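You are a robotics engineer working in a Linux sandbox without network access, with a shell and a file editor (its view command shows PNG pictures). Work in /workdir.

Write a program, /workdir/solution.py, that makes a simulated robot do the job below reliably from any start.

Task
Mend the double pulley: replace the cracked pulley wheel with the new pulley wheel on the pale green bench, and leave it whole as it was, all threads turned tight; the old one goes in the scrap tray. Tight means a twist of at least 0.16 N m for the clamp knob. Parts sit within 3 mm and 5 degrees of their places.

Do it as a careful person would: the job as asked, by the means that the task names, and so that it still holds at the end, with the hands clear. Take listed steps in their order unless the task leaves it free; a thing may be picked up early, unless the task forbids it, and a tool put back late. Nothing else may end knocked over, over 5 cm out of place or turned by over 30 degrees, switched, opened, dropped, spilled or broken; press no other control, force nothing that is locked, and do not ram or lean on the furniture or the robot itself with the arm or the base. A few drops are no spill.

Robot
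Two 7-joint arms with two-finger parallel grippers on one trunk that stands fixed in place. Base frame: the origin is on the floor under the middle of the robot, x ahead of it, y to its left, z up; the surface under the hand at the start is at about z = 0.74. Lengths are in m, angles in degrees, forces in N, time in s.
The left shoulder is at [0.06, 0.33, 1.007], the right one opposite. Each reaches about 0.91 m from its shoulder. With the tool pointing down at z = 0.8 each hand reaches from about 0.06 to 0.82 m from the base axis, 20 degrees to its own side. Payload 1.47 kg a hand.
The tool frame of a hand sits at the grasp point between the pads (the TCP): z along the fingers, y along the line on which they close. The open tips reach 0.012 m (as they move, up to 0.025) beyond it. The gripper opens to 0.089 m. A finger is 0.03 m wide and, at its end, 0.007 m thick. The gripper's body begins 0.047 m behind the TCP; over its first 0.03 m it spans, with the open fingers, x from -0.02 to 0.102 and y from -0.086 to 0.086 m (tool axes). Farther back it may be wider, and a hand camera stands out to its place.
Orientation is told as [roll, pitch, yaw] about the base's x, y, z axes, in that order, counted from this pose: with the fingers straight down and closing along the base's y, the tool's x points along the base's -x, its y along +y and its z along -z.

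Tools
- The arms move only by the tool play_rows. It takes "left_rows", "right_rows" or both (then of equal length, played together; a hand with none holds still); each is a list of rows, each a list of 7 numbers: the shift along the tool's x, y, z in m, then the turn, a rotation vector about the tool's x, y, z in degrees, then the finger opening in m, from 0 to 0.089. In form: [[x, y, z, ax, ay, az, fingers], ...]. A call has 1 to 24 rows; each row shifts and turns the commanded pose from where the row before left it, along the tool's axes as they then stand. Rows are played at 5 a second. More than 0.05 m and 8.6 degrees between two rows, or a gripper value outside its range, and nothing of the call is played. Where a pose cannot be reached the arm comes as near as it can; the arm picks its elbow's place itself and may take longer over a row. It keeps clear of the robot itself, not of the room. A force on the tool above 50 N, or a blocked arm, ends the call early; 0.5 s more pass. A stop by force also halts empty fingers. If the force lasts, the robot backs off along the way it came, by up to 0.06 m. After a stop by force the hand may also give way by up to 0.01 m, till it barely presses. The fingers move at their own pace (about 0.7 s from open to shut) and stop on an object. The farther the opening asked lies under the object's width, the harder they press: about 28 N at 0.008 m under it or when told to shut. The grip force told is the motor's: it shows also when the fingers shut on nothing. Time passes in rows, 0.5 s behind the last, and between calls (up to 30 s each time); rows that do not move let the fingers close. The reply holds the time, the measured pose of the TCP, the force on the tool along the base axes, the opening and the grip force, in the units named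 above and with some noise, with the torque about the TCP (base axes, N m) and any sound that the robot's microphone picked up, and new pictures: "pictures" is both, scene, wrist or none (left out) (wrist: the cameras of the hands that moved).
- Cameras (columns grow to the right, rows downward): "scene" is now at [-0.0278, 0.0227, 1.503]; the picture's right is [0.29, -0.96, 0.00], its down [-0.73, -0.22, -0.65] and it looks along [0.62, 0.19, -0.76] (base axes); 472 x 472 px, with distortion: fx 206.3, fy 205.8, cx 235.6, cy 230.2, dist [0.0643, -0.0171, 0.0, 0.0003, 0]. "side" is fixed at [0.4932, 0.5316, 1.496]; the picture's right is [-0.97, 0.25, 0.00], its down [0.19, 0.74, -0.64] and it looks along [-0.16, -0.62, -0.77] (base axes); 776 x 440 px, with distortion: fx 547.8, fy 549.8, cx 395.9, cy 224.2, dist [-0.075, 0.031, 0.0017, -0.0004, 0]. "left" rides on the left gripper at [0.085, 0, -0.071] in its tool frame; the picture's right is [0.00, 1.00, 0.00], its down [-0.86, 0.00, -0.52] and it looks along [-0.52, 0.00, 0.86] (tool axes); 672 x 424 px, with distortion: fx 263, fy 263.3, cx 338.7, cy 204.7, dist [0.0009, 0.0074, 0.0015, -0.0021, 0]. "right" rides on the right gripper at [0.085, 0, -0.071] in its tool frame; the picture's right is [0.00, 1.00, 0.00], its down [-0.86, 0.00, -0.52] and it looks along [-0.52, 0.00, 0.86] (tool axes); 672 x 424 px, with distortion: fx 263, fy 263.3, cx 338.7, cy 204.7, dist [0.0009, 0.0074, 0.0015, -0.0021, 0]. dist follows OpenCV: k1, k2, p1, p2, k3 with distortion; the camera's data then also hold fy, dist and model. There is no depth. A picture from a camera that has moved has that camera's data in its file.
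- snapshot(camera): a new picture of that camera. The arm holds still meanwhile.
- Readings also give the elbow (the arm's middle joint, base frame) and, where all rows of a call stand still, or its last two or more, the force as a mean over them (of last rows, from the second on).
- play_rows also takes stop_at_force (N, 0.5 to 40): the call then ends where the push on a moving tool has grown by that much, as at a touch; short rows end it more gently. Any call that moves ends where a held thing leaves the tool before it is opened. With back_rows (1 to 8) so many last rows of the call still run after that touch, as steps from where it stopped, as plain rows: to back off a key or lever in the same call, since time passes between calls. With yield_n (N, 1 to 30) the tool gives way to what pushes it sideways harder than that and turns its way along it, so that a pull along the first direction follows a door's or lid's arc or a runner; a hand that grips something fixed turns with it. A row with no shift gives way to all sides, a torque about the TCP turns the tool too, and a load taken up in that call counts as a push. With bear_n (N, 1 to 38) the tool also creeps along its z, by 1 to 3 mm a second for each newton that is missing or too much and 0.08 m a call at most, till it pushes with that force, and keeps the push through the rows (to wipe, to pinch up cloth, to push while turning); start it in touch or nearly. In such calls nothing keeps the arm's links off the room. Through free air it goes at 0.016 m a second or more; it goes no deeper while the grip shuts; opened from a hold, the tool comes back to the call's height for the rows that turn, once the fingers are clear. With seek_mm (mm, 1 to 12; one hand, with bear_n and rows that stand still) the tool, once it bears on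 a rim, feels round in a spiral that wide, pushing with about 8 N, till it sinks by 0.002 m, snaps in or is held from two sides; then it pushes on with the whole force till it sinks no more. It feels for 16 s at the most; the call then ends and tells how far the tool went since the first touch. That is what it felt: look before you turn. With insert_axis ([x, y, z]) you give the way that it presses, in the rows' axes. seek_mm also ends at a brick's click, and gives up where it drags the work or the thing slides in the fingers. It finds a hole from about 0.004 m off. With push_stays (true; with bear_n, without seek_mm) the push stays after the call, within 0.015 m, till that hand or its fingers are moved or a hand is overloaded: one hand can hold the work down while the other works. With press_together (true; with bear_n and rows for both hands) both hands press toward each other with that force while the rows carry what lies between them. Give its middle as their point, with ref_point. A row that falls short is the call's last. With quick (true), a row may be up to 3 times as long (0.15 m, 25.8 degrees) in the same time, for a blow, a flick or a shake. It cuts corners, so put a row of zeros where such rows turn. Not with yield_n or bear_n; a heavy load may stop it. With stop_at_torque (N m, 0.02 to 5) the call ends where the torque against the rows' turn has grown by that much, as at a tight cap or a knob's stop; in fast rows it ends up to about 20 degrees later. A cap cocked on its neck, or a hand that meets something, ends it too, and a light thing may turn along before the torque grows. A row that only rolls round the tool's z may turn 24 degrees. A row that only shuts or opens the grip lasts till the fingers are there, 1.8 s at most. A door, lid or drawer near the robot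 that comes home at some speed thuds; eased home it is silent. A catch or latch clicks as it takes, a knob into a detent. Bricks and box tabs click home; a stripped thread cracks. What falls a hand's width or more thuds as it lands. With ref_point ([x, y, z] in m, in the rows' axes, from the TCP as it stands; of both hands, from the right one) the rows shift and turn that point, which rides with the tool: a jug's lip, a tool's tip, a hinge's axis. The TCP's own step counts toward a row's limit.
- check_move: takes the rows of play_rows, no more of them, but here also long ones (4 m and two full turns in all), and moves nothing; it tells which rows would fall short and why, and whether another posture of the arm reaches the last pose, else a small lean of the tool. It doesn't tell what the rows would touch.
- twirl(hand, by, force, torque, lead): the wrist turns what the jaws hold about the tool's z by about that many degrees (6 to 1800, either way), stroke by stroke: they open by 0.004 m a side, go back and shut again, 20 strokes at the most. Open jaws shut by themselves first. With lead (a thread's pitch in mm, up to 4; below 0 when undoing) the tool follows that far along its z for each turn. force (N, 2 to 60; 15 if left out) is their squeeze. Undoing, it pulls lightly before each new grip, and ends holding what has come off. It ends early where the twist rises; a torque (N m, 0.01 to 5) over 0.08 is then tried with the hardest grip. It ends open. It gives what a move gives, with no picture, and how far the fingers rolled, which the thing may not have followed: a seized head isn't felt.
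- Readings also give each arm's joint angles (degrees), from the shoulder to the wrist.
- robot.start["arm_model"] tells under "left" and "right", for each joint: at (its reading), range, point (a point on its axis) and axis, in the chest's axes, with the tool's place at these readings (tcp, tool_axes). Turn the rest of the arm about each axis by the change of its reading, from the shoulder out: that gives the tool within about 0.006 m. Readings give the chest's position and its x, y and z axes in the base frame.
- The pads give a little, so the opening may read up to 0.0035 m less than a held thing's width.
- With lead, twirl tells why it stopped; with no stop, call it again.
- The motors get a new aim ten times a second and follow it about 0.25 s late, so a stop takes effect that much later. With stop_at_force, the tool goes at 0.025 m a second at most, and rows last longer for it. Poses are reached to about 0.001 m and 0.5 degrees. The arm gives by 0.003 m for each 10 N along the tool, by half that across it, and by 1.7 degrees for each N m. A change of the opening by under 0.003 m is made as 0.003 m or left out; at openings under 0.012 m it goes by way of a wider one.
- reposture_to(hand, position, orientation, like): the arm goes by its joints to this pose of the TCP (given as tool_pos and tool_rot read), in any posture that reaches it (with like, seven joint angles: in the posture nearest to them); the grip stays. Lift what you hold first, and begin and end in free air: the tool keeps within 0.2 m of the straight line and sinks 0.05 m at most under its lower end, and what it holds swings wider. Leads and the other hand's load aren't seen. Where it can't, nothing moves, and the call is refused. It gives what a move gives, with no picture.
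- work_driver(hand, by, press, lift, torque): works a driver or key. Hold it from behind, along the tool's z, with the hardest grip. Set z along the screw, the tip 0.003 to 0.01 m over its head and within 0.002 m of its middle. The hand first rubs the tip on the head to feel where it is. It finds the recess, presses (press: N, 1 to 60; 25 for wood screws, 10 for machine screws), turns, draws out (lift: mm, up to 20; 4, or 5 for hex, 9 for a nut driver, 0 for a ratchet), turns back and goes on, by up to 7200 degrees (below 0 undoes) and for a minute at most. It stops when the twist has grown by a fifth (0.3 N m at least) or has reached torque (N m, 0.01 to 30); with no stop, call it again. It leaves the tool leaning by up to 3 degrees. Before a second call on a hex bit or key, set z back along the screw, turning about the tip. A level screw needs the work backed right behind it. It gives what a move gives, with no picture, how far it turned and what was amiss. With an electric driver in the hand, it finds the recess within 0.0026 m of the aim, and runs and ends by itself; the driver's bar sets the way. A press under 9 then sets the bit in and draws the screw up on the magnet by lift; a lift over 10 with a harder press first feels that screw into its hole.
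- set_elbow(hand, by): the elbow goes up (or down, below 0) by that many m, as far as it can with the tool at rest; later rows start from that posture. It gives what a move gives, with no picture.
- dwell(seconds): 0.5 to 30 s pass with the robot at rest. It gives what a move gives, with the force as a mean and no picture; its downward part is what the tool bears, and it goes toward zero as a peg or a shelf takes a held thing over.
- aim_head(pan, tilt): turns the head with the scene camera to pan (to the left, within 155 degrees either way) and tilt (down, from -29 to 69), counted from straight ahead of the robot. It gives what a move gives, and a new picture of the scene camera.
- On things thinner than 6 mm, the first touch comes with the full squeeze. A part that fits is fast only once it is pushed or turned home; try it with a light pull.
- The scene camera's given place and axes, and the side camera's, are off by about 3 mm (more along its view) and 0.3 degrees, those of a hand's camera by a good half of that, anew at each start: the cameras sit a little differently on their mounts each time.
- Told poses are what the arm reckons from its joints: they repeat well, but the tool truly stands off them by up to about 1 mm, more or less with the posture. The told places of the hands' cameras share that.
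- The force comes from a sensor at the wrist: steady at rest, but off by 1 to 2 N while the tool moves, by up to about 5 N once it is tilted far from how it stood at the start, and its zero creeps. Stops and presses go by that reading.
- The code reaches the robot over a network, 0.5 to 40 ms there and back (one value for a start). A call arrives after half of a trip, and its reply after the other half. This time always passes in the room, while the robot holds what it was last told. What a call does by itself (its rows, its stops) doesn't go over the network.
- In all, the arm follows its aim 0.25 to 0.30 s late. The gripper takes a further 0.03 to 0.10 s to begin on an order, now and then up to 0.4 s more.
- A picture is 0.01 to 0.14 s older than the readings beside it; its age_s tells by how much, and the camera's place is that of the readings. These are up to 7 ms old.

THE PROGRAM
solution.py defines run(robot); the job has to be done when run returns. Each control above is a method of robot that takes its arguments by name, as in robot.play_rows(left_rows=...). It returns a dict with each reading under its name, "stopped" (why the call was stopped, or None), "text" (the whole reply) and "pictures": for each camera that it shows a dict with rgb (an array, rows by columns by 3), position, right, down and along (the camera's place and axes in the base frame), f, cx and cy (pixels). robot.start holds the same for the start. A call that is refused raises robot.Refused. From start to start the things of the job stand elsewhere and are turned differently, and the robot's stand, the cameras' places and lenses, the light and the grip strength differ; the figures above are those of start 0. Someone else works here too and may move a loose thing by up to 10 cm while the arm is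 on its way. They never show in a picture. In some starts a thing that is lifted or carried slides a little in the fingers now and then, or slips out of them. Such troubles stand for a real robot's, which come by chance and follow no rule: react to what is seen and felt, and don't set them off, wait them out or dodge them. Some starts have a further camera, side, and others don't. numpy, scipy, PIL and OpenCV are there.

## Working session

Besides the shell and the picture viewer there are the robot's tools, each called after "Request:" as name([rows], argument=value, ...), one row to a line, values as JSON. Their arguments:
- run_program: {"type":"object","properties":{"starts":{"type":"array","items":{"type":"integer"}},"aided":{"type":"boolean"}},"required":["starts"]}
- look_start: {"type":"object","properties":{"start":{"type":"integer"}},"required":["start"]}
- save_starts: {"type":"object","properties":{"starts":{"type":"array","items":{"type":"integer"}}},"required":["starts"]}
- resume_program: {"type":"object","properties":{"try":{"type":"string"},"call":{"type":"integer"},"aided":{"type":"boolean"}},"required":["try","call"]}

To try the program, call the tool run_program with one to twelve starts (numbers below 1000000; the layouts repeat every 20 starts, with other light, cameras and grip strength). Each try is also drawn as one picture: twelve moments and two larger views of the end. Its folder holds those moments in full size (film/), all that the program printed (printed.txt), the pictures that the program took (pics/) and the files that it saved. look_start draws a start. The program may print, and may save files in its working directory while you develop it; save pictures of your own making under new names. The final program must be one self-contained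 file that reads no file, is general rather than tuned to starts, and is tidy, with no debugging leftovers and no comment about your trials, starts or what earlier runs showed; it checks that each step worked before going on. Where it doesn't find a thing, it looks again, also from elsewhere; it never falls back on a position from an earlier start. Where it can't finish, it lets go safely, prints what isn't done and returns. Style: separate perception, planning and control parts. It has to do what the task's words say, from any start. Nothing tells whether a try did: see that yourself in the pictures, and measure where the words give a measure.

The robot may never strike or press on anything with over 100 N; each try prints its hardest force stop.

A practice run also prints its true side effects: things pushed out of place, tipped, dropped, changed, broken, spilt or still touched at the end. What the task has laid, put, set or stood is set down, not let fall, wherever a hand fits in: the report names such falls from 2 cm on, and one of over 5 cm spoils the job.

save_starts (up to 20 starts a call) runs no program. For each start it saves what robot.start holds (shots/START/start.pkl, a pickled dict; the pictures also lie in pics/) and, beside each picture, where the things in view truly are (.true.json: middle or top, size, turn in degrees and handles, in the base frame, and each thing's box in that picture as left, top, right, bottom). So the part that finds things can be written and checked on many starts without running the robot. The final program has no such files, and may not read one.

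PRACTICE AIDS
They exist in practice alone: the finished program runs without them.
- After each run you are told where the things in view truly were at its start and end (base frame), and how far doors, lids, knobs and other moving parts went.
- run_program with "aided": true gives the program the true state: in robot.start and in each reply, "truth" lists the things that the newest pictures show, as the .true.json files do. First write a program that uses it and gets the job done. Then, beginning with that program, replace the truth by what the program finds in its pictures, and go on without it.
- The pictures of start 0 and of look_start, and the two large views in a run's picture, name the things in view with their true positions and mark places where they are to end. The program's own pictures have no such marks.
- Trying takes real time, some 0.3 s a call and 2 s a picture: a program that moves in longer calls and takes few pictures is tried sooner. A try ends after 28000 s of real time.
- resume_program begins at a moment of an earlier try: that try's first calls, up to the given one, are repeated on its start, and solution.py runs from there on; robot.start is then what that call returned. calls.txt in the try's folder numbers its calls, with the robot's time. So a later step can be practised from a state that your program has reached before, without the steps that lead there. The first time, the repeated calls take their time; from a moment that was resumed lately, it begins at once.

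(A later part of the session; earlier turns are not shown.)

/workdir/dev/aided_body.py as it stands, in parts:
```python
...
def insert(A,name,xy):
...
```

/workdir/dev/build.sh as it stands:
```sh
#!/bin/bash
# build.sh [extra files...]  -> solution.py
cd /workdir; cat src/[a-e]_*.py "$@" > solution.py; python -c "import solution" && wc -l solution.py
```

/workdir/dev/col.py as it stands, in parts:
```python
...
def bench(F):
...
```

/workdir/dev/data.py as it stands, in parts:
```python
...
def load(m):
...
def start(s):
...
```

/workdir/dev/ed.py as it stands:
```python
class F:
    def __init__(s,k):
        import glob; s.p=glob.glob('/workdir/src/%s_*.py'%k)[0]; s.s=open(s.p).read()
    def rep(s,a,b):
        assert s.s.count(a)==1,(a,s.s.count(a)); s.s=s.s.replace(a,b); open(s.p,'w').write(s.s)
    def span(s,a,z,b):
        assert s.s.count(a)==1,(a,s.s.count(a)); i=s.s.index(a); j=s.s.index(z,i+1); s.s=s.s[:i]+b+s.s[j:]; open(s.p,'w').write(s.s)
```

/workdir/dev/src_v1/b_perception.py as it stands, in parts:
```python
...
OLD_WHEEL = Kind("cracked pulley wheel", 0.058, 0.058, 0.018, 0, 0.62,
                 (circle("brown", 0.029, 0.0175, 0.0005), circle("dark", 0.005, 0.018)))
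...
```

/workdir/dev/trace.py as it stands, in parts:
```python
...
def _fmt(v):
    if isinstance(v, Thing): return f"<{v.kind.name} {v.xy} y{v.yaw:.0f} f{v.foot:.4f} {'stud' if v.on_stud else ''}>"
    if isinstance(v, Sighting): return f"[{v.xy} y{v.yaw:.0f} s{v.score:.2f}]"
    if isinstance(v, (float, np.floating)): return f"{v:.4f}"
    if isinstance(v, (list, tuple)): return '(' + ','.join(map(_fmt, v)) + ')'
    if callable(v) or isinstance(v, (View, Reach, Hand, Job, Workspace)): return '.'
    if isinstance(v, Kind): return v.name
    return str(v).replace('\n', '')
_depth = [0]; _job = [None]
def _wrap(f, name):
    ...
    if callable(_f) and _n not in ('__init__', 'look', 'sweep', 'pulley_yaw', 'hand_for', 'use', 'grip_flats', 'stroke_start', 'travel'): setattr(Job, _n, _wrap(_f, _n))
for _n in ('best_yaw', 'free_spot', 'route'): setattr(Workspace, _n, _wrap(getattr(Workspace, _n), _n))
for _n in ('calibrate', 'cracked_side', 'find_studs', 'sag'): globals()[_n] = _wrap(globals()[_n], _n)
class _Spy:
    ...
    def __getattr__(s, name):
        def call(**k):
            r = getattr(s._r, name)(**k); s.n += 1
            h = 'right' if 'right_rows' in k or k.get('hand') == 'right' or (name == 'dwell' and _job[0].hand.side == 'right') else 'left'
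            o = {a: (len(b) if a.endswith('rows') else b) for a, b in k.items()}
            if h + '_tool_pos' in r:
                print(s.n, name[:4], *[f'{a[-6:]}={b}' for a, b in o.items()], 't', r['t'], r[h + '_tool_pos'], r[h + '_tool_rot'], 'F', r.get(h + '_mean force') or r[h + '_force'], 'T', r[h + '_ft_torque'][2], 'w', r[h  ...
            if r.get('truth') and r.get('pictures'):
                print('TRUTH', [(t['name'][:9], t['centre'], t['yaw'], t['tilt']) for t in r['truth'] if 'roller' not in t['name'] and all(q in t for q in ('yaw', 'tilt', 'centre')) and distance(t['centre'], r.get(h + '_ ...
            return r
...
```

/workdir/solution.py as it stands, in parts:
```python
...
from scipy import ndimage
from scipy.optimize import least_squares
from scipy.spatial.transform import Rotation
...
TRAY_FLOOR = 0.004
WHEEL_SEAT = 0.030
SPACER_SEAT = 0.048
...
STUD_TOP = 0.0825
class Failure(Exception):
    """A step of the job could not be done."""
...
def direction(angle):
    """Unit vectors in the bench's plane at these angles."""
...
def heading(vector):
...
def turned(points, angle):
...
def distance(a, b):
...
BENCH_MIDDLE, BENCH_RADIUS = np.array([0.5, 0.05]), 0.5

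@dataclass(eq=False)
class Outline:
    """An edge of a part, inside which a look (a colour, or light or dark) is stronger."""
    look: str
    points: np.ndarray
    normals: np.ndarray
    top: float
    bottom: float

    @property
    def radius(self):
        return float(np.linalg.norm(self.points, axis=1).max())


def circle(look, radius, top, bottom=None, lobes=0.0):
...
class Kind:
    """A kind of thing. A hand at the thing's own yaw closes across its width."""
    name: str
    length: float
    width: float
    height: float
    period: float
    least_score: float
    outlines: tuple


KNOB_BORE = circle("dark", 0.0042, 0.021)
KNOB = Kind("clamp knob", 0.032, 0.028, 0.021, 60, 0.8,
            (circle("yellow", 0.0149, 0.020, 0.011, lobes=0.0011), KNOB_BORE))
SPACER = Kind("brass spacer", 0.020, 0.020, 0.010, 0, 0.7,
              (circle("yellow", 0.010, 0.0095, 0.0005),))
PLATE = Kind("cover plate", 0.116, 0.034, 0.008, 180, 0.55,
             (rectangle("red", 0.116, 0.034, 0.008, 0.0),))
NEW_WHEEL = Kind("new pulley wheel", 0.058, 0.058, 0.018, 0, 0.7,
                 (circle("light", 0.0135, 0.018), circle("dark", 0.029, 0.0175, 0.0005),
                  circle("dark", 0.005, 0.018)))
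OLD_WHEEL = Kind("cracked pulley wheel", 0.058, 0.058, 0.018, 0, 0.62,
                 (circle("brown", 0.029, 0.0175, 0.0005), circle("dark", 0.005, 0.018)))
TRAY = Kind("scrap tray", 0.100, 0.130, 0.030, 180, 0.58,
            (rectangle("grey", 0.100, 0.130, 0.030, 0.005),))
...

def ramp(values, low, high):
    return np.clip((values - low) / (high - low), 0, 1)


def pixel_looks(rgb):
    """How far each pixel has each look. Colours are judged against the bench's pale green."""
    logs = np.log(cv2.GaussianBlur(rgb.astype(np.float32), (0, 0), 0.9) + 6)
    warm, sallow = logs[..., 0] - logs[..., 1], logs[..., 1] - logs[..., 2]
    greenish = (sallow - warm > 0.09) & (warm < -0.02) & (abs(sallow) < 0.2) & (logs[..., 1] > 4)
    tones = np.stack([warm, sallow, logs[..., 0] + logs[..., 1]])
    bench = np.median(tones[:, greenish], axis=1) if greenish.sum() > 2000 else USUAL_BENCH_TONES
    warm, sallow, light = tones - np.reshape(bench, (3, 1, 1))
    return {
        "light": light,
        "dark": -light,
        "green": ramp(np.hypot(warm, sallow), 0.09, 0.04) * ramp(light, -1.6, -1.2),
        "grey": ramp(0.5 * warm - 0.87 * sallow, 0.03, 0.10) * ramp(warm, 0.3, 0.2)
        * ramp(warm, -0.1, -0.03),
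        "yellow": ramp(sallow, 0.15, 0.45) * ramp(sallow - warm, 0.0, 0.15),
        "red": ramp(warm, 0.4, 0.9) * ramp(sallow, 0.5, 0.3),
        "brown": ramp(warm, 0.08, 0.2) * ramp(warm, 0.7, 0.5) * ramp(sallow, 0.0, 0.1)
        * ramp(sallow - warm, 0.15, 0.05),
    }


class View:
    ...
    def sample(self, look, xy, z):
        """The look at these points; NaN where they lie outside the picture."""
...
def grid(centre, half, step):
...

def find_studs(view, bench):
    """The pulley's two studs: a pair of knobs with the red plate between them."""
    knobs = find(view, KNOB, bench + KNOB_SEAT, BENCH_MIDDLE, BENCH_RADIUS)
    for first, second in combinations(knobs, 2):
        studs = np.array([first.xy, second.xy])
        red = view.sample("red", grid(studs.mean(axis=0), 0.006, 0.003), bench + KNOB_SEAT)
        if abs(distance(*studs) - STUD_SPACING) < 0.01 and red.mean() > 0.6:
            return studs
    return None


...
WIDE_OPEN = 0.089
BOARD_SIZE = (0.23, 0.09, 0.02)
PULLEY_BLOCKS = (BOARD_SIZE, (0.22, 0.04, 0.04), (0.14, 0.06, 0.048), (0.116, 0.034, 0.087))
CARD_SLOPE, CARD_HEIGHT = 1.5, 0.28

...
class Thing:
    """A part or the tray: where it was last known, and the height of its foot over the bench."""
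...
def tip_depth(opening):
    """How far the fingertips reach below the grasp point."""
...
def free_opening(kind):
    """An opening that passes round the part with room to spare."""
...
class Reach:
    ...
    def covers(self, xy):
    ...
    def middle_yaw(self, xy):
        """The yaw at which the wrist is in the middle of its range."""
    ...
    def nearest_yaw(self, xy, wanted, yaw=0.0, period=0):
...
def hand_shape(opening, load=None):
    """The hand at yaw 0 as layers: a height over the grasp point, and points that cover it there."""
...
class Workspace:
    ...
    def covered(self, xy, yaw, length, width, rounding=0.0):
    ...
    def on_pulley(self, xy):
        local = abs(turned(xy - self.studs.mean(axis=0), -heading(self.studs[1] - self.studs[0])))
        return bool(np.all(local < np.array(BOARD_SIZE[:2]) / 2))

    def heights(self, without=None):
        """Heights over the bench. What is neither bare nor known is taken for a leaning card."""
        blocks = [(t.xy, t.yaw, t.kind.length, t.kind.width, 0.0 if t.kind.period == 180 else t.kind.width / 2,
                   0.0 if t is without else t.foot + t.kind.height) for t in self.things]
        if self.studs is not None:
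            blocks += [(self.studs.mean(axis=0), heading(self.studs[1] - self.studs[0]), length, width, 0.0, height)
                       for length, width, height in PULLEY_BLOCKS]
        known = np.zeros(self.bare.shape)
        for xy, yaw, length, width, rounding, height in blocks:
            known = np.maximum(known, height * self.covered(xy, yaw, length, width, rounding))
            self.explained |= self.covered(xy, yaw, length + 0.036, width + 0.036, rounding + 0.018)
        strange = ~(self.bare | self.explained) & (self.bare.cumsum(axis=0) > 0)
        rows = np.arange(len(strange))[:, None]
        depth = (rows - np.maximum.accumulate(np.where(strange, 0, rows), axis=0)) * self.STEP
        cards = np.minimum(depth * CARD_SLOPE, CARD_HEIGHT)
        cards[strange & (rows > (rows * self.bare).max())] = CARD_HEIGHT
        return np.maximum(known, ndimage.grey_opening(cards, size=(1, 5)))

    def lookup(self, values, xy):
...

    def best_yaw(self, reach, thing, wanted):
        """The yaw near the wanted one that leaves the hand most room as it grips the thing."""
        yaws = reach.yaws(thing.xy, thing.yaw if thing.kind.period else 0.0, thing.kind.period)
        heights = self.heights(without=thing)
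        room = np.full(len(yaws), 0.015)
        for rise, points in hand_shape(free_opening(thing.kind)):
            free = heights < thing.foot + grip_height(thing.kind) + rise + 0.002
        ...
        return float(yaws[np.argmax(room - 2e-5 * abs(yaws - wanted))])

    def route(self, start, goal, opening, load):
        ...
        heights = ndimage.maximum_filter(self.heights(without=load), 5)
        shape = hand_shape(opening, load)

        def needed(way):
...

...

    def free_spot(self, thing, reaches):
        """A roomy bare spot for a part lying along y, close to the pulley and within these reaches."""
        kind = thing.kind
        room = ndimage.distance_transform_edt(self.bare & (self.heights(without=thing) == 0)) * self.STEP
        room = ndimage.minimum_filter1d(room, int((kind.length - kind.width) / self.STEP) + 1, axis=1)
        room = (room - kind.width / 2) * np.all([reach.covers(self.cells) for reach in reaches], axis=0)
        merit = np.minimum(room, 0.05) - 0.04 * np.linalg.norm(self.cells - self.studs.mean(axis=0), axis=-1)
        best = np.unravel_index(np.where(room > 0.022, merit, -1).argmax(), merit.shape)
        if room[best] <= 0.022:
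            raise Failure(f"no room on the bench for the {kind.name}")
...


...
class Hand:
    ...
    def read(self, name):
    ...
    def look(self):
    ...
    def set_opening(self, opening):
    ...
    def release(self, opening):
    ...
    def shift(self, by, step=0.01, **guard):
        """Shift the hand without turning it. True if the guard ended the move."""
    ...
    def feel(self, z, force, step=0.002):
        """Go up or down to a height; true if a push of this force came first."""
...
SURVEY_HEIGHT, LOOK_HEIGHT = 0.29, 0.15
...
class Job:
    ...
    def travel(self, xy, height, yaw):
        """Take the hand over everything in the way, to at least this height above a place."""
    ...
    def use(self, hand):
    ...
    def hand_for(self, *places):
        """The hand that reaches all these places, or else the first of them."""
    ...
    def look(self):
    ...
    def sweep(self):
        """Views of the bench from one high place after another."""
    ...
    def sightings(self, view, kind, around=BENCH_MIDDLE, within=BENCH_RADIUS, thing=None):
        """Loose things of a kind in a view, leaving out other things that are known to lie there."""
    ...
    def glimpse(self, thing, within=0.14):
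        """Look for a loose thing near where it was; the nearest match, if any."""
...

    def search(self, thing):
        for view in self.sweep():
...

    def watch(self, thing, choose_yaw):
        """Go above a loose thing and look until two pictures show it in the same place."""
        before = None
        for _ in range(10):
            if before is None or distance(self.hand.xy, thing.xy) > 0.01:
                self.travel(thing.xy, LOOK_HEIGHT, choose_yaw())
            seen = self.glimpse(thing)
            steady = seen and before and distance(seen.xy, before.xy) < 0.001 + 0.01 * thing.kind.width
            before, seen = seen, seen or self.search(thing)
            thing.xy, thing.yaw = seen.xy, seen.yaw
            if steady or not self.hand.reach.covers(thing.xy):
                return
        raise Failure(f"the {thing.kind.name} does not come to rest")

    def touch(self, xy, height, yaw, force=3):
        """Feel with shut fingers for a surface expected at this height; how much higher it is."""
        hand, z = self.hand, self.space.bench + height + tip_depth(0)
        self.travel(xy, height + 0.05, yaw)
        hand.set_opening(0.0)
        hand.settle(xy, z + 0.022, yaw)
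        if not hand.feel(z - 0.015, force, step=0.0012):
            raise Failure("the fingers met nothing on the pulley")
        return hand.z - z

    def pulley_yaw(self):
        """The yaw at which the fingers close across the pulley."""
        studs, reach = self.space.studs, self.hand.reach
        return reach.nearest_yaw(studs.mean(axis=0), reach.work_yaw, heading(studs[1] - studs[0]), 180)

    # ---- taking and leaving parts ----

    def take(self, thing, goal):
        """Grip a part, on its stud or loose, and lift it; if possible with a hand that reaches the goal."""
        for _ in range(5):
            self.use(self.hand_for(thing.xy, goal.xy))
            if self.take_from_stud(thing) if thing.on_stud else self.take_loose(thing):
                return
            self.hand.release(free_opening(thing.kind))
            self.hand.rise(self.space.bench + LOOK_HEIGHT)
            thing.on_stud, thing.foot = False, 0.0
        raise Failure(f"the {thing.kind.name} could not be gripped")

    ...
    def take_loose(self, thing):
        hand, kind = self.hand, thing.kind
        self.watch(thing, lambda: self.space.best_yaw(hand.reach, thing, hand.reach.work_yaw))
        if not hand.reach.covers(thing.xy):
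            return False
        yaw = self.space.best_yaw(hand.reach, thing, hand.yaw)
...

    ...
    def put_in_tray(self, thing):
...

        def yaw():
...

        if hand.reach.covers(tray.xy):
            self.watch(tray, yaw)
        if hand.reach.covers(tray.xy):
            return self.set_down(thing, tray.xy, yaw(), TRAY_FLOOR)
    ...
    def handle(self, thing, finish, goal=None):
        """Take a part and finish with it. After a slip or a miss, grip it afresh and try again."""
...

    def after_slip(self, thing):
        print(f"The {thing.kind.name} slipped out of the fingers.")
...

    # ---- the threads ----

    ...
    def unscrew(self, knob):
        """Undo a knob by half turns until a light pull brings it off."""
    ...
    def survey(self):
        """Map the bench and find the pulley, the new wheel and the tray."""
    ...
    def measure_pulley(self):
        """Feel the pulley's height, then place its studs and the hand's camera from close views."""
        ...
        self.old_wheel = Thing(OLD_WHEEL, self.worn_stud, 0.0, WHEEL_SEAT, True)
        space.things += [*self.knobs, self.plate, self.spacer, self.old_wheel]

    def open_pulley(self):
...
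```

View /workdir/dev/a.png

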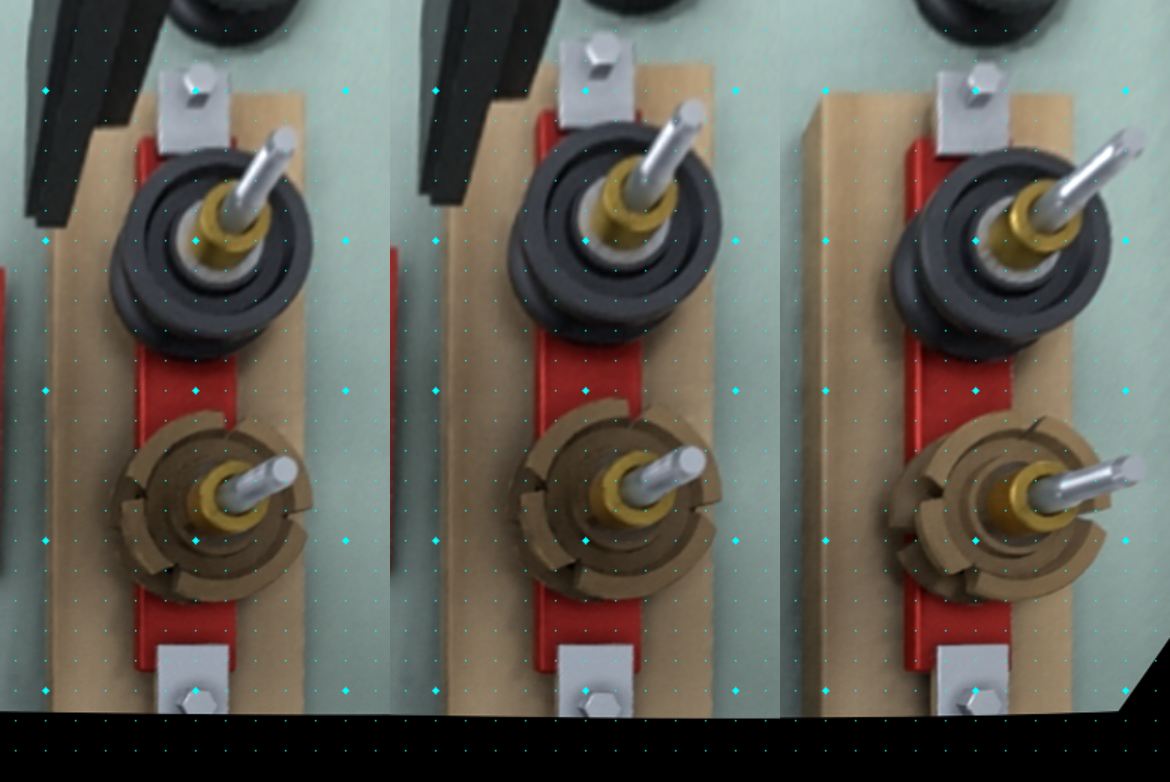

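```bash
cd /workdir && python - <<'E'
import sys; sys.path.insert(0,'dev')
from ed import F
F('a').rep("from scipy.optimize import least_squares","from scipy.optimize import differential_evolution, least_squares")
b=F('b')
b.rep('''    """A kind of thing. A hand at the thing's own yaw closes across its width."""
    name: str
''','''    """A kind of thing. A hand at the thing's own yaw closes across its width."""
    name: str
    colour: str
''')
b.rep('Kind("clamp knob", ','Kind("clamp knob", "yellow", ')
b.rep('Kind("brass spacer", ','Kind("brass spacer", "yellow", ')
b.rep('Kind("cover plate", ','Kind("cover plate", "red", ')
b.rep('Kind("new pulley wheel", ','Kind("new pulley wheel", "black", ')
b.rep('Kind("cracked pulley wheel", ','Kind("cracked pulley wheel", "brown", ')
b.rep('Kind("scrap tray", ','Kind("scrap tray", "grey", ')
b.rep('''KNOB_BORE = circle("dark", 0.0042, 0.021)
''','''KNOB_BORE, KNOB_NECK = circle("dark", 0.0042, 0.021), circle("yellow", 0.0085, 0.005, 0.0005)
''')
b.rep('''def ramp(values''','''@dataclass
class Lie:
    """How a part lies: its middle, its own axes as rows, and points on its edges."""
    centre: np.ndarray
    axes: np.ndarray
    edges: np.ndarray
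    score: float

    @property
    def tilt(self):
        return float(np.degrees(np.arccos(self.axes[2, 2])))


def ramp(values''')
b.rep('''        "green": ramp(''','''        "black": ramp(light, -1.0, -1.6) * ramp(np.hypot(warm, sallow), 0.45, 0.3),
        "green": ramp(''')
b.rep('''def find_studs(''','''def likeness(views, colour, points):
    """How well the views agree, from 0 to 1, that something of this colour is at these points."""
    votes = np.array([view.sample(colour, points[..., :2], points[..., 2]) for view in views])
    return (np.nansum(votes, axis=0) / np.maximum(np.isfinite(votes).sum(axis=0), 3)) ** 2


def edge_points(kind, margin):
    """Points on a part's outer edges, counted from its middle and moved outward by a margin."""
    widest = max(kind.outlines, key=lambda outline: outline.radius)
    rings = [np.insert((o.points + margin * o.normals)[::2], 2, z - kind.height / 2, axis=1)
             for o in ((widest, KNOB_NECK) if kind is KNOB else (widest,))
             for z in (o.top + margin, o.bottom - margin)]
    return np.concatenate(rings)


def fit_lie(views, kind, seed, ground):
    """The pose near a point in which the part fills its colour best and stays above the ground."""
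    inner, outer = edge_points(kind, -0.0007), edge_points(kind, 0.0025)

    def axes(poses):
        return Rotation.from_euler("ZYX", poses[..., 3:], degrees=True).inv().as_matrix()

    def misfit(poses):
        inside, outside = (poses.T[:, None, :3] + points @ axes(poses.T) for points in (inner, outer))
        sunk = ramp(ground(inside[..., :2]) - inside[..., 2], 0.001, 0.004)
        return ((likeness(views, kind.colour, outside) / 2 + sunk).mean(axis=1)
                - likeness(views, kind.colour, inside).mean(axis=1))

    spread = 0.01 + kind.length / 3
    bounds = [(v - spread, v + spread) for v in seed] + [(-20, 200), (-90, 90), (-200, 200)]
    best = differential_evolution(misfit, bounds, strategy="randtobest1bin", maxiter=150, popsize=25,
                                  mutation=(0.3, 0.8), recombination=0.9, tol=0.002, seed=0,
                                  polish=False, vectorized=True, updating="deferred")
    own = axes(best.x)
    if kind is not KNOB and own[2, 2] < 0:
        own[1:] *= -1
    return Lie(best.x[:3], own, best.x[:3] + edge_points(kind, 0.0) @ own, -best.fun)


def find_fallen(views, kind, around, within, ground):
    """How a part lies that may be anywhere near a place and any way up; None if it is not seen."""
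    cells, step = grid(around, within, 0.004), 0.004
    floor = ndimage.maximum_filter(ground(cells), 3)
    layers = np.array([np.dstack([cells, floor + rise]) for rise in np.arange(0.004, kind.width, 0.005)])
    fill = ndimage.uniform_filter(likeness(views, kind.colour, layers), (1, *[int(kind.width / step)] * 2))
    peaks = (fill == ndimage.maximum_filter(fill, (99, 9, 9))) & (fill > 0.15)
    lies = [fit_lie(views, kind, seed, ground) for seed in layers[peaks][np.argsort(-fill[peaks])[:3]]]
    return max((lie for lie in lies if lie.score > 0.3), key=lambda lie: lie.score, default=None)


def find_studs(''')

c=F('c')
c.rep('''BOARD_SIZE = (0.23, 0.09, 0.02)
PULLEY_BLOCKS = (BOARD_SIZE, (0.22, 0.04, 0.04), (0.14, 0.06, 0.048), (0.116, 0.034, 0.087))
''','''BOARD_SIZE = (0.23, 0.09)
# Board, base plate, clamps and studs: place along the pulley, length, width and height.
PULLEY_BLOCKS = ((0.0, *BOARD_SIZE, 0.02), (0.0, 0.18, 0.034, WHEEL_SEAT),
                 (-0.095, 0.03, 0.024, 0.04), (0.095, 0.03, 0.024, 0.04),
                 (-0.04, 0.01, 0.01, STUD_TOP), (0.04, 0.01, 0.01, STUD_TOP))
''')
c.rep("np.array(BOARD_SIZE[:2])","np.array(BOARD_SIZE)")
c.span('''    def heights(self''','''        strange = ''','''    def blocks(self, without):
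        """The known things as blocks: middle, yaw, length, width, corner radius and height."""
        for thing in self.things:
            kind = thing.kind
            top = 0.0 if thing is without else thing.foot + kind.height
            if kind is TRAY:
                for turn, out, length in ((0, kind.length, kind.width), (90, kind.width, kind.length)):
                    for yaw in (thing.yaw + turn, thing.yaw + turn + 180):
                        yield thing.xy + (out / 2 - 0.003) * direction(yaw), yaw, 0.008, length, 0.0, top
                top = TRAY_FLOOR
            yield thing.xy, thing.yaw, kind.length, kind.width, kind.width / 2 * (kind.period != 180), top
        if self.studs is not None:
            yaw = heading(self.studs[1] - self.studs[0])
            for along, length, width, top in PULLEY_BLOCKS:
                yield self.studs.mean(axis=0) + along * direction(yaw), yaw, length, width, 0.0, top

    def heights(self, without=None):
        """Heights over the bench. What is neither bare nor known is taken for a leaning card."""
        known = np.zeros(self.bare.shape)
        for xy, yaw, length, width, rounding, top in self.blocks(without):
            known = np.maximum(known, top * self.covered(xy, yaw, length, width, rounding))
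            self.explained |= self.covered(xy, yaw, length + 0.036, width + 0.036, rounding + 0.018)
''')
c.rep('''    def best_yaw(self''','''    def ground(self, without):
        """What a fallen part can lie on: a function from places to z, which is high off the bench."""
        heights = np.where(self.bare | self.explained, self.heights(without), CARD_HEIGHT)
        return lambda xy: self.bench + self.lookup(heights, xy)

    def lowest(self, heights, shape, poses):
        """The lowest z of the grasp point at which the hand is clear in all these poses (x, y, yaw)."""
        return self.bench + max(
            self.lookup(heights, np.array([pose[:2] + turned(points, pose[2]) for pose in poses])).max() - rise
            for rise, points in shape)

    def best_grab(self, reach, thing, lie, wanted):
        """How deep the fingers get below a fallen part's middle at best, and their pose, z and opening."""
        kind, heights, grabs = thing.kind, self.heights(without=thing), []
        yaw, period = (thing.yaw, kind.period) if kind is PLATE or lie.tilt < 15 else (heading(lie.axes[2]), 90)
        for along in (0.0, -0.03, 0.03) if kind is PLATE else (0.0,):
            point = lie.centre + along * lie.axes[0]
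            for pose in (np.append(point[:2], angle) for angle in reach.yaws(point[:2], yaw, period)):
                opening = np.ptp(lie.edges[:, :2] @ direction(pose[2] + 90)) + 0.01
                z = max(self.lowest(heights, hand_shape(opening), [pose]) + 0.001,
                        point[2] - 0.015 + tip_depth(opening))
                bite = point[2] - z + tip_depth(opening)
                merit = min(bite, 0.008) - 0.03 * abs(along) - 1e-5 * abs(pose[2] - wanted)
                grabs.append((merit, bite, pose, z, opening))
        return max(grabs, key=lambda grab: grab[0])[1:]

    def way_out(self, thing, lie, angles):
        """Of these directions, the shift that takes a fallen part over the lowest ground."""
        ground, stages = self.ground(thing), np.linspace(0.2, 1.6, 8)[:, None, None]
        return min(0.045 * direction(angles), key=lambda shift: ground(lie.edges[:, :2] + stages * shift).mean())

    def best_yaw(self''')
c.span('''        shape = hand_shape(opening, load)
''','''    def free_spot''','''        levels = [self.lowest(heights, hand_shape(opening, load),
                              np.concatenate([np.linspace(a, b, 40) for a, b in zip(way, way[1:])]))
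                  for way in ways]
        best = 0 if levels[0] < max(self.bench + 0.13, min(levels) + 0.01) else int(np.argmin(levels))
        return ways[best][1:], levels[best] + 0.016

''')
c.span('''    def free_spot''','''        best = np.unr''','''    def free_spot(self, thing, reaches):
        """A roomy bare spot near the pulley for a part lying along y. Small parts keep out of the plate's way."""
        kind, away = thing.kind, self.cells - self.studs.mean(axis=0)
        room = ndimage.distance_transform_edt(self.bare & (self.heights(without=thing) == 0)) * self.STEP
        room = ndimage.minimum_filter1d(room, int((kind.length - kind.width) / self.STEP) + 1, axis=1)
        room = (room - kind.width / 2) * np.all([reach.covers(self.cells) for reach in reaches], axis=0)
        in_lane = (abs(away[..., 1]) < 0.1) & (kind is not PLATE)
        merit = np.minimum(room, 0.05) - 0.04 * np.linalg.norm(away, axis=-1) - 0.015 * in_lane
''')

e=F('e')
e.span('''    def search(self''','''    def touch(self''','''    def watch(self, thing, choose_yaw):
        """Go above a loose thing and look until two pictures agree on its place. False if it is gone."""
        before = None
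        for _ in range(10):
            if before is None or distance(self.hand.xy, thing.xy) > 0.01:
                self.travel(thing.xy, LOOK_HEIGHT, choose_yaw())
            seen = self.glimpse(thing) or self.search(thing)
            if seen is None:
                return False
            steady = before and distance(seen.xy, before.xy) < 0.001 + 0.01 * thing.kind.width
            before, thing.xy, thing.yaw = seen, seen.xy, seen.yaw
            if steady or not self.hand.reach.covers(thing.xy):
                return True
        raise Failure(f"the {thing.kind.name} does not come to rest")

    def search(self, thing):
        """Look over the whole bench for a thing that stands on it."""
        return next((seen for view in self.sweep() for seen in self.sightings(view, thing.kind, thing=thing)), None)

    def inspect(self, thing):
        """See from all sides how a part lies. If it is not where it was, look over the whole bench."""
        for _ in range(3):
            self.use(self.hand_for(thing.xy))
            views, ground, around = [], self.space.ground(thing), thing.xy
            yaws = self.hand.reach.middle_yaw(around) + np.array([-135, -45, 45, 135])
            for yaw in yaws if self.hand.yaw < yaws.mean() else yaws[::-1]:
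                self.travel(around - 0.04 * direction(yaw), 0.125, yaw)
                self.hand.set_opening(WIDE_OPEN)
                views.append(self.look())
            lie = (find_fallen(views, thing.kind, around, 0.15, ground)
                   or find_fallen(list(self.sweep()), thing.kind, BENCH_MIDDLE, BENCH_RADIUS, ground))
            if lie is None:
                break
            thing.xy, thing.yaw = lie.centre[:2], heading(lie.axes[0])
            thing.foot = max(lie.centre[2] - thing.kind.height / 2 - self.space.bench, 0.0)
            if distance(thing.xy, around) < 0.05:
                return lie
        raise Failure(f"the {thing.kind.name} is not to be seen")

''')
e.rep('''            thing.on_stud, thing.foot = False, 0.0
        raise''','''            if self.hand.reach.covers(thing.xy):
                self.recover(thing)
        raise''')
e.rep('''        self.watch(thing, lambda: self.space.best_yaw(hand.reach, thing, hand.reach.work_yaw))
        if not hand.reach.covers(thing.xy):
''','''        seen = self.watch(thing, lambda: self.space.best_yaw(hand.reach, thing, hand.reach.work_yaw))
        if not (seen and hand.reach.covers(thing.xy)):
''')
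e.rep('''        if hand.reach.covers(tray.xy):
            self.watch(tray, yaw)
''','''        if hand.reach.covers(tray.xy) and not self.watch(tray, yaw):
            raise Failure("the scrap tray is not to be seen")
''')
e.span('''    def after_slip''','''    # ---- the threads''','''    # ---- fallen parts ----

    def after_slip(self, thing):
        print(f"The {thing.kind.name} slipped out of the fingers.")
        self.hand.load, thing.xy = None, self.hand.xy
        self.hand.rise(self.space.bench + LOOK_HEIGHT)
        self.recover(thing)

    def recover(self, thing):
        """Find a part again, and move it until it sits on a stud or stands free on the bench."""
        kind, space = thing.kind, self.space
        seats = [space.studs.mean(axis=0)] if kind is PLATE else space.studs
        grabbed = False
        for _ in range(8):
            lie = self.inspect(thing)
            seat = min(seats, key=lambda xy: distance(xy, thing.xy))
            thing.on_stud = lie.tilt < 10 and distance(seat, thing.xy) < 0.002 and thing.foot < STUD_TOP - 0.003
            if thing.on_stud:
                thing.xy = seat
                return
            surround = lie.edges[:, None, :2] + 0.024 * direction(np.arange(0, 360, 45))
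            free = np.quantile(space.ground(thing)(surround), 0.97) < space.bench + 0.003
            if free and lie.tilt < 10:
                thing.foot = 0.0
                return
            bite, *grab = space.best_grab(self.hand.reach, thing, lie, self.hand.reach.work_yaw)
            if free:
                sides = [180] if kind is KNOB else [0, 180]
                self.drag(thing, lie, space.way_out(thing, lie, heading(lie.axes[2]) + np.array(sides)))
            elif bite > 0.001 and not grabbed:
                self.grab(thing, *grab)
            else:
                self.drag(thing, lie, space.way_out(thing, lie, np.arange(0, 360, 30)))
            grabbed = not grabbed and bite > 0.001
        raise Failure(f"the fallen {kind.name} could not be stood on the bench")

    def grab(self, thing, pose, z, opening):
        """Take a part just as it lies, and lay it on a free spot."""
        hand, space = self.hand, self.space
        self.travel(pose[:2], 0.11, pose[2])
        hand.set_opening(opening)
        hand.feel(z, 5, step=0.004)
        hand.set_opening(0.0)
        if hand.width > 0.004 and not hand.feel(space.bench + 0.125, 15, step=0.005):
            spot = space.free_spot(thing, [hand.reach, self.fitter.reach])
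            self.travel(spot, 0.125, space.best_yaw(hand.reach, Thing(thing.kind, spot, 90.0), hand.yaw))
            hand.feel(space.bench + tip_depth(0), 3, step=0.004)
            thing.xy = hand.xy
        hand.set_opening(min(hand.width + 0.016, WIDE_OPEN))
        hand.rise(space.bench + 0.125)

    def drag(self, thing, lie, shift):
        """Press lightly on a part with shut fingers and draw it along; one that stands on edge falls over."""
        hand = self.hand
        yaw = thing.yaw if thing.kind is PLATE else heading(shift) + 90
        self.travel(thing.xy, 0.11, hand.reach.nearest_yaw(thing.xy, hand.reach.work_yaw, yaw, 180))
        hand.set_opening(0.0)
        if hand.feel(lie.centre[2] - 0.003 + tip_depth(0), 3, step=0.004):
            hand.shift([*shift, 0], step=0.004, bear_n=4)
            thing.xy = hand.xy
        hand.rise(self.space.bench + 0.125)

''')
e.rep('''        space.things += [*self.knobs, self.plate, self.spacer, self.old_wheel]
''','''        sound = [Thing(kind, space.studs[1 - worn], 0.0, seat, True)
                 for kind, seat in ((NEW_WHEEL, WHEEL_SEAT), (SPACER, SPACER_SEAT))]
        space.things += [*self.knobs, self.plate, self.spacer, self.old_wheel, *sound]
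''')
s=open('dev/trace.py').read()
s=s.replace("""    if isinstance(v, Sighting)""","""    if isinstance(v, Lie): return f"[LIE {v.centre} y{heading(v.axes[0]):.0f} tilt{v.tilt:.0f} to{heading(v.axes[2]):.0f} s{v.score:.2f}]"
    if isinstance(v, Sighting)""")
s=s.replace("('best_yaw', 'free_spot', 'route')","('free_spot', 'best_grab', 'way_out')").replace("'find_studs', 'sag')","'find_studs', 'sag', 'fit_lie')").replace("< 0.06])","< 0.09 and t['name'][:5] in _SHOW])").replace("_depth = [0];","_SHOW = ['cover', 'clamp', 'brass', 'pulle', 'crack']\n_depth = [0];")
open('dev/trace.py','w').write(s)
E
cat > dev/x2.py <<'E'

import pickle, os
_SHOW = ['cover']
_ff = find_fallen; _cnt = [0]
def find_fallen(views, kind, around, within, ground):
    j = _job[0]; _cnt[0] += 1
    pickle.dump(dict(pics=[v.picture for v in views], mount=j.hand.mount, kind=kind.name, around=around, within=within, G=ground(j.space.cells), truth=j.hand.reply.get('truth')), open(f'case{_cnt[0]:02d}.pkl', 'wb'))
    return _ff(views, kind, around, within, ground)
def _drops(job, thing, n, home):
    rng = np.random.default_rng(int(job.hand.robot.start['left_tool_pos'][0] * 1e4))
    for k in range(n):
        try:
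            job.take(thing, thing)
            d = np.array([-rng.uniform(0.003, 0.075), rng.uniform(-.01, .01)])
            job.travel(home + d, .123, job.pulley_yaw())
            print('DROP', d)
            job.hand.release(free_opening(thing.kind))
            job.after_slip(thing)
        except Slipped:
            job.after_slip(thing)
def _run(robot):
    job = Job(robot); job.survey(); job.measure_pulley()
    for knob in job.knobs:
        job.unscrew(knob); job.handle(knob, job.park)
    _drops(job, job.plate, 6, job.space.studs.mean(axis=0))
    print('ALL DONE')
E
dev/build.sh dev/trace.py dev/x2.py && python -m pyflakes solution.py; cat dev/t3.py | head -30
```

```text
1330 solution.py
import sys,time; sys.path.insert(0,'dev')
from data import *
exec(open('src/a_head.py').read()+open('src/b_perception.py').read())
np.set_printoptions(precision=1,suppress=True,linewidth=200)
K={'clamp knob':(KNOB,.806),'pulley wheel':(NEW_WHEEL,.74),'scrap tray':(TRAY,.74)}
def ev(v,T):
    o=[]
    for name,(k,z) in K.items():
        f=find(v,k,z,np.array([.5,.08]),0.45,least=0.3)
        tt=[t for t in T if t['name']==name and abs(t['foot_top_z'][0]-z)<.01]
        txt=''
        for t in tt:
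            g=[s for s in f if distance(s.xy,t['centre'])<0.02]
            txt+=' %.0f/%.2f'%(distance(g[0].xy,t['centre'])*1e3,g[0].score) if g else ' --'
        bad=[s for s in f if min(distance(s.xy,q['centre']) for q in tt)>0.02]
        o.append(txt+(' b%.2f'%bad[0].score if bad and bad[0].score>.45 else ''))
    return ';'.join(o)
for s in range(20):
    d,T=start(s); t0=time.time()
    print(s,' || '.join(ev(View(d['pictures'][c]),T) for c in ('left','right','scene')))
print(time.time()-t0)
for run in ['008_start1','010_start2','010_start3','010_start4','010_start5','010_start11']:
    ms=run_pics('runs/'+run); d,T=start(int(run.split('start')[1]))
    print(run,' || '.join(ev(View(load(m)),T) for m in ms if m['tag']=='survey'))
python3.13: No module named pyflakes
```

```bash
cd /workdir && python - <<'E'
s=open('dev/x2.py').read()
s=s.replace('''def _run(robot):
    job = Job(robot); job.survey(); job.measure_pulley()
    for knob in job.knobs:
        job.unscrew(knob); job.handle(knob, job.park)
''','''def _save(job, name):
    sp = job.space
    pickle.dump(dict(bare=sp.bare, explained=sp.explained, bench=sp.bench, studs=sp.studs, worn=job.worn_stud, mount=job.hand.mount, opening=job.hand.opening,
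                     things=[(t.kind.name, t.xy, t.yaw, t.foot, t.on_stud) for t in sp.things]), open(name, 'wb'))
    print('SAVED', name, 'at call', job.hand.robot.n)
def _load(robot, name):
    d = pickle.load(open(name, 'rb')); robot.start = dict(robot.start, pictures={}); job = _job[0] = Job(robot); sp = job.space
    sp.bare, sp.explained, sp.bench, sp.studs, job.worn_stud, job.hand.mount, job.hand.opening = (d[k] for k in ('bare', 'explained', 'bench', 'studs', 'worn', 'mount', 'opening'))
    K = {k.name: k for k in (KNOB, SPACER, PLATE, NEW_WHEEL, OLD_WHEEL, TRAY)}
    sp.things = T = [Thing(K[t[0]], *t[1:]) for t in d['things']]
    job.new_wheel, job.tray = T[:2]; job.knobs = T[2:4]; job.plate, job.spacer, job.old_wheel = T[4:7]
    return job
def _run(robot):
    job = Job(robot); job.survey(); job.measure_pulley()
    for knob in job.knobs:
        job.unscrew(knob); job.handle(knob, job.park)
    _save(job, 'state.pkl')
''')
open('dev/x2.py','w').write(s)
E
dev/build.sh dev/trace.py dev/x2.py
```

```text
1343 solution.py
```

Request:
run_program(starts=[40], aided=true)

```text
start 40: the program ran to its end; ended at 1331 s after 680 calls; force stops 0; side effects: none; picture: runs/018_start40/film.png
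truly, at the start (base frame, m): cover plate middle [0.47, 0.08, 0.802], turned -90.0 degrees; pulley wheel middle [0.47, 0.12, 0.779], turned -90.0 degrees; pulley wheel middle [0.312, 0.143, 0.749], turned -2.0 degrees; clamp knob middle [0.47, 0.12, 0.817], turned -90.0 degrees; clamp knob middle [0.47, 0.04, 0.817], turned -90.0 degrees; cracked pulley wheel middle [0.47, 0.04, 0.779], turned -90.0 degrees; scrap tray top [0.371, -0.108, 0.744], turned -93.0 degrees; scrap tray middle [0.371, -0.108, 0.755], turned -93.0 degrees; leaflet middle [0.657, 0.036, 0.873], turned -94.0 degrees; ribbed roller middle [0.352, -0.275, 0.768], turned -90.0 degrees; light switch rocker middle [0.784, 0.1, 1.143], turned to 7.0 degrees (shut -7.0, open 7.0); ribbed roller middle [0.43, -0.275, 0.768], turned -90.0 degrees; smooth roller middle [0.508, -0.275, 0.768], turned -90.0 degrees; knobbly roller middle [0.352, -0.345, 0.768], turned -90.0 degrees; knobbly roller middle [0.43, -0.345, 0.768], turned -90.0 degrees; ribbed roller middle [0.508, -0.345, 0.768], turned -90.0 degrees
truly, at the end (base frame, m): cover plate middle [0.34, 0.096, 0.744], turned -98.0 degrees; pulley wheel middle [0.47, 0.12, 0.779], turned -91.0 degrees; brass spacer middle [0.47, 0.12, 0.793], turned -89.0 degrees; pulley wheel middle [0.295, 0.149, 0.749], turned 6.0 degrees; brass spacer middle [0.47, 0.04, 0.793], turned -93.0 degrees; clamp knob middle [0.469, 0.262, 0.75], turned -30.0 degrees; clamp knob middle [0.368, 0.226, 0.75], turned -30.0 degrees; cracked pulley wheel middle [0.47, 0.04, 0.779], turned -90.0 degrees; scrap tray top [0.371, -0.108, 0.744], turned -93.0 degrees; scrap tray middle [0.371, -0.108, 0.755], turned -93.0 degrees; leaflet middle [0.657, 0.036, 0.873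], turned -94.0 degrees; ribbed roller middle [0.352, -0.415, 0.768], turned -90.0 degrees; knobbly roller middle [0.352, -0.345, 0.768], turned -90.0 degrees; knobbly roller middle [0.43, -0.415, 0.768], turned -90.0 degrees; knobbly roller middle [0.43, -0.345, 0.768], turned -90.0 degrees; ribbed roller middle [0.352, -0.275, 0.768], turned -90.0 degrees
truly, parts that move: light switch rocker turns from -7 (shut) to 7 (open) degrees: 7 at the start, 7 to 7 on the way, 7 at the end
                                                                                                                                                                                                                                                                                                                                                                                                                                                                                                                                                                                                                                                                                                                                                                                                                                                                                                                                                                                                                                                                                                                                                                                                                                                                                                                                                                                                                                                                                                                                                                                                                                                                                                                                                                                                                                                                                                                                                                                  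                                                                                                                                                                                                                                                                                                                                                                                                                                                                                                                                                                                                                .
```

```bash
cd /workdir && cat > dev/rec.py <<'E'
import sys,glob,re
for run in sorted(sum([glob.glob('runs/%s*'%a) for a in sys.argv[1:] if a!='-v'],[])):
    L=open(run+'/printed.txt').read().split('\n'); print('==',run); tr=''; sc=[]; n=0; case=0
    for l in L:
        m=re.match(r'(\d+) ',l)
        if m:
            n=m.group(1)
            if 'STOP' in l and 'as much as was asked' not in l and 'amount asked' not in l: print('  ',re.sub(r' F .*STOP stopped','',l)[:150])
        elif l.startswith('TRUTH'): tr=re.sub(r"[\[\]()',]|0(?=\.)",'',l[6:]) or tr
        elif '< fit_lie' in l: sc.append(l.split(' s')[-1][:-1])
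        elif '< inspect' in l: print('  ',n,re.sub(r'[\[\]]|0(?=\.)','',l.split('LIE')[1]),'(%s)'%' '.join(sc).replace('0.','.'),'|',tr); sc=[]
        elif '> grab' in l: print('      grab',bite)
        elif '< best_grab' in l: bite=l.split('(')[1].split(',')[0]
        elif '> drag' in l: print('      drag',l.split(',')[-1])
        elif '> turn_over' in l: print('      turn_over')
        elif l.strip() not in('','.') and not l.startswith('#') and 'slipped out' not in l: print(n,l[:200])
E
python dev/rec.py 018
```

```text
== runs/018_start40
165 SAVED state.pkl at call 165
175 DROP [-0.0326  0.0056]
   200  .3773 .0865 .7424 y98 tilt0 to-4 s.67 (.42 .60 .28 .67 .42 .31) | cover pla .377 .086 .744 -81.0 180
      grab 0.0013
   220  .2559 .0302 .7424 y90 tilt0 to-156 s.64 (.64) | cover pla .377 .086 .744 -81.0 180
234 DROP [-0.0606 -0.0026]
   249  .3974 .0759 .7557 y87 tilt84 to-3 s.50 (.49 .50 .26) | cover pla .396 .076 .757 -93.0 90
      grab 0.0146
   272  .2529 .031  .7557 y90 tilt82 to180 s.48 (.48 .48) | cover pla .255 .031 .757 -9.0 90
      drag [ 0.045  -0.0002]) 
   288  .2721 .0302 .7424 y90 tilt0 to-167 s.64 (.47 .64 .42) | cover pla .272 .03 .744 -9.0 180
303 DROP [-0.0239  0.0084]
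   324  .3945 .0859 .7425 y98 tilt0 to168 s.68 (.58 .34 .47 .68 .32) | cover pla .394 .086 .744 -82.0 180
      drag [-0.039  -0.0225]) 
   338  .3586 .0646 .7426 y92 tilt1 to3 s.66 (.66 .66 .66) | cover pla .358 .064 .744 -88.0 180
      grab 0.0015
   358  .2535 .036  .757  y88 tilt54 to-180 s.42 (.42) | cover pla .256 .029 .744 -9.0 180
      drag [0.045  0.0002]) 
   372  .256  .0294 .7424 y90 tilt0 to-138 s.64 (.42 .64 .42) | cover pla .256 .029 .744 -9.0 180
385 DROP [-0.0552  0.0087]
   400  .3649 .0845 .7429 y99 tilt1 to51 s.60 (.43 .60 .19) | cover pla .366 .084 .744 -81.0 0
      grab 0.0018
   407 play t_rows=20 _force=15 t 768.6 [0.3651, 0.0856, 0.788] [-0.1, 0.1, 99.0] in row 5 (left hand): the held thing left the tool; the commanded pose 
   419  .364  .085  .7425 y98 tilt0 to-107 s.67 (.67 .67 .25) | cover pla .364 .085 .744 -82.0 0
      drag [0.0225 0.039 ]) 
   436  .3858 .1232 .7424 y97 tilt0 to-144 s.67 (.67 .28) | cover pla .386 .123 .744 -82.0 0
      grab 0.0013
   459  .2561 .028  .7424 y89 tilt0 to-158 s.65 (.65) | cover pla .256 .028 .744 -9.0 0
474 DROP [-0.0583 -0.0064]
   501  .3569 .0709 .7425 y102 tilt0 to127 s.65 (.58 .59 .17 .64 .65 .18) | cover pla .256 .028 .744 -9.0 0
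      grab 0.0014
   520  .2562 .0302 .7425 y90 tilt0 to164 s.65 (.65) | cover pla .256 .028 .744 -9.0 0
532 DROP [-0.0413  0.0064]
   559  .3412 .0796 .7561 y77 tilt60 to-12 s.43 (.42 .17 .43 .16) | cover pla .341 .098 .744 -101.0 0
      grab 0.0150
   574  .3436 .074  .7565 y81 tilt54 to-8 s.42 (.42 .19) | cover pla .344 .097 .744 -98.0 0
      drag [0.0225 0.039 ]) 
   589  .3439 .0779 .7572 y82 tilt56 to-9 s.42 (.42 .19) | cover pla .344 .097 .744 -98.0 0
      grab 0.0150
   606  .3421 .0779 .7549 y83 tilt56 to-8 s.42 (.42 .18) | cover pla .341 .098 .744 -97.0 0
      drag [0.039  0.0225]) 
   623  .3415 .074  .7559 y83 tilt55 to-7 s.42 (.42 .19) | cover pla .341 .098 .744 -97.0 0
      grab 0.0148
   643  .3429 .0725 .7557 y82 tilt54 to-7 s.42 (.42 .42 .19) | cover pla .343 .096 .744 -97.0 0
      drag [0.0225 0.039 ]) 
   659  .337  .069  .7555 y83 tilt52 to175 s.38 (.38 .19) | cover pla .343 .096 .744 -97.0 0
      grab 0.0144
   675  .3393 .0722 .7563 y81 tilt54 to-8 s.42 (.42 .19) | cover pla .34 .096 .744 -98.0 0
      drag [0.039  0.0225]) 
680 Traceback (most recent call last):
680   File "solution.py", line 1301, in run
680     try: _run(_Spy(robot))
680          ~~~~^^^^^^^^^^^^^
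680   File "solution.py", line 1342, in _run
680     _drops(job, job.plate, 6, job.space.studs.mean(axis=0))
680     ~~~~~~^^^^^^^^^^^^^^^^^^^^^^^^^^^^^^^^^^^^^^^^^^^^^^^^^
680   File "solution.py", line 1322, in _drops
680     job.after_slip(thing)
680     ~~~~~~~~~~~~~~^^^^^^^
680   File "solution.py", line 1273, in g
680     try: r = f(*a, **k)
680              ~^^^^^^^^^
680   File "solution.py", line 1005, in after_slip
680     self.recover(thing)
680     ~~~~~~~~~~~~^^^^^^^
680   File "solution.py", line 1273, in g
680     try: r = f(*a, **k)
680              ~^^^^^^^^^
680   File "solution.py", line 1033, in recover
680     raise Failure(f"the fallen {kind.name} could not be stood on the bench")
680 <run_path>.Failure: the fallen cover plate could not be stood on the bench
680 cpu 104.198790547
```

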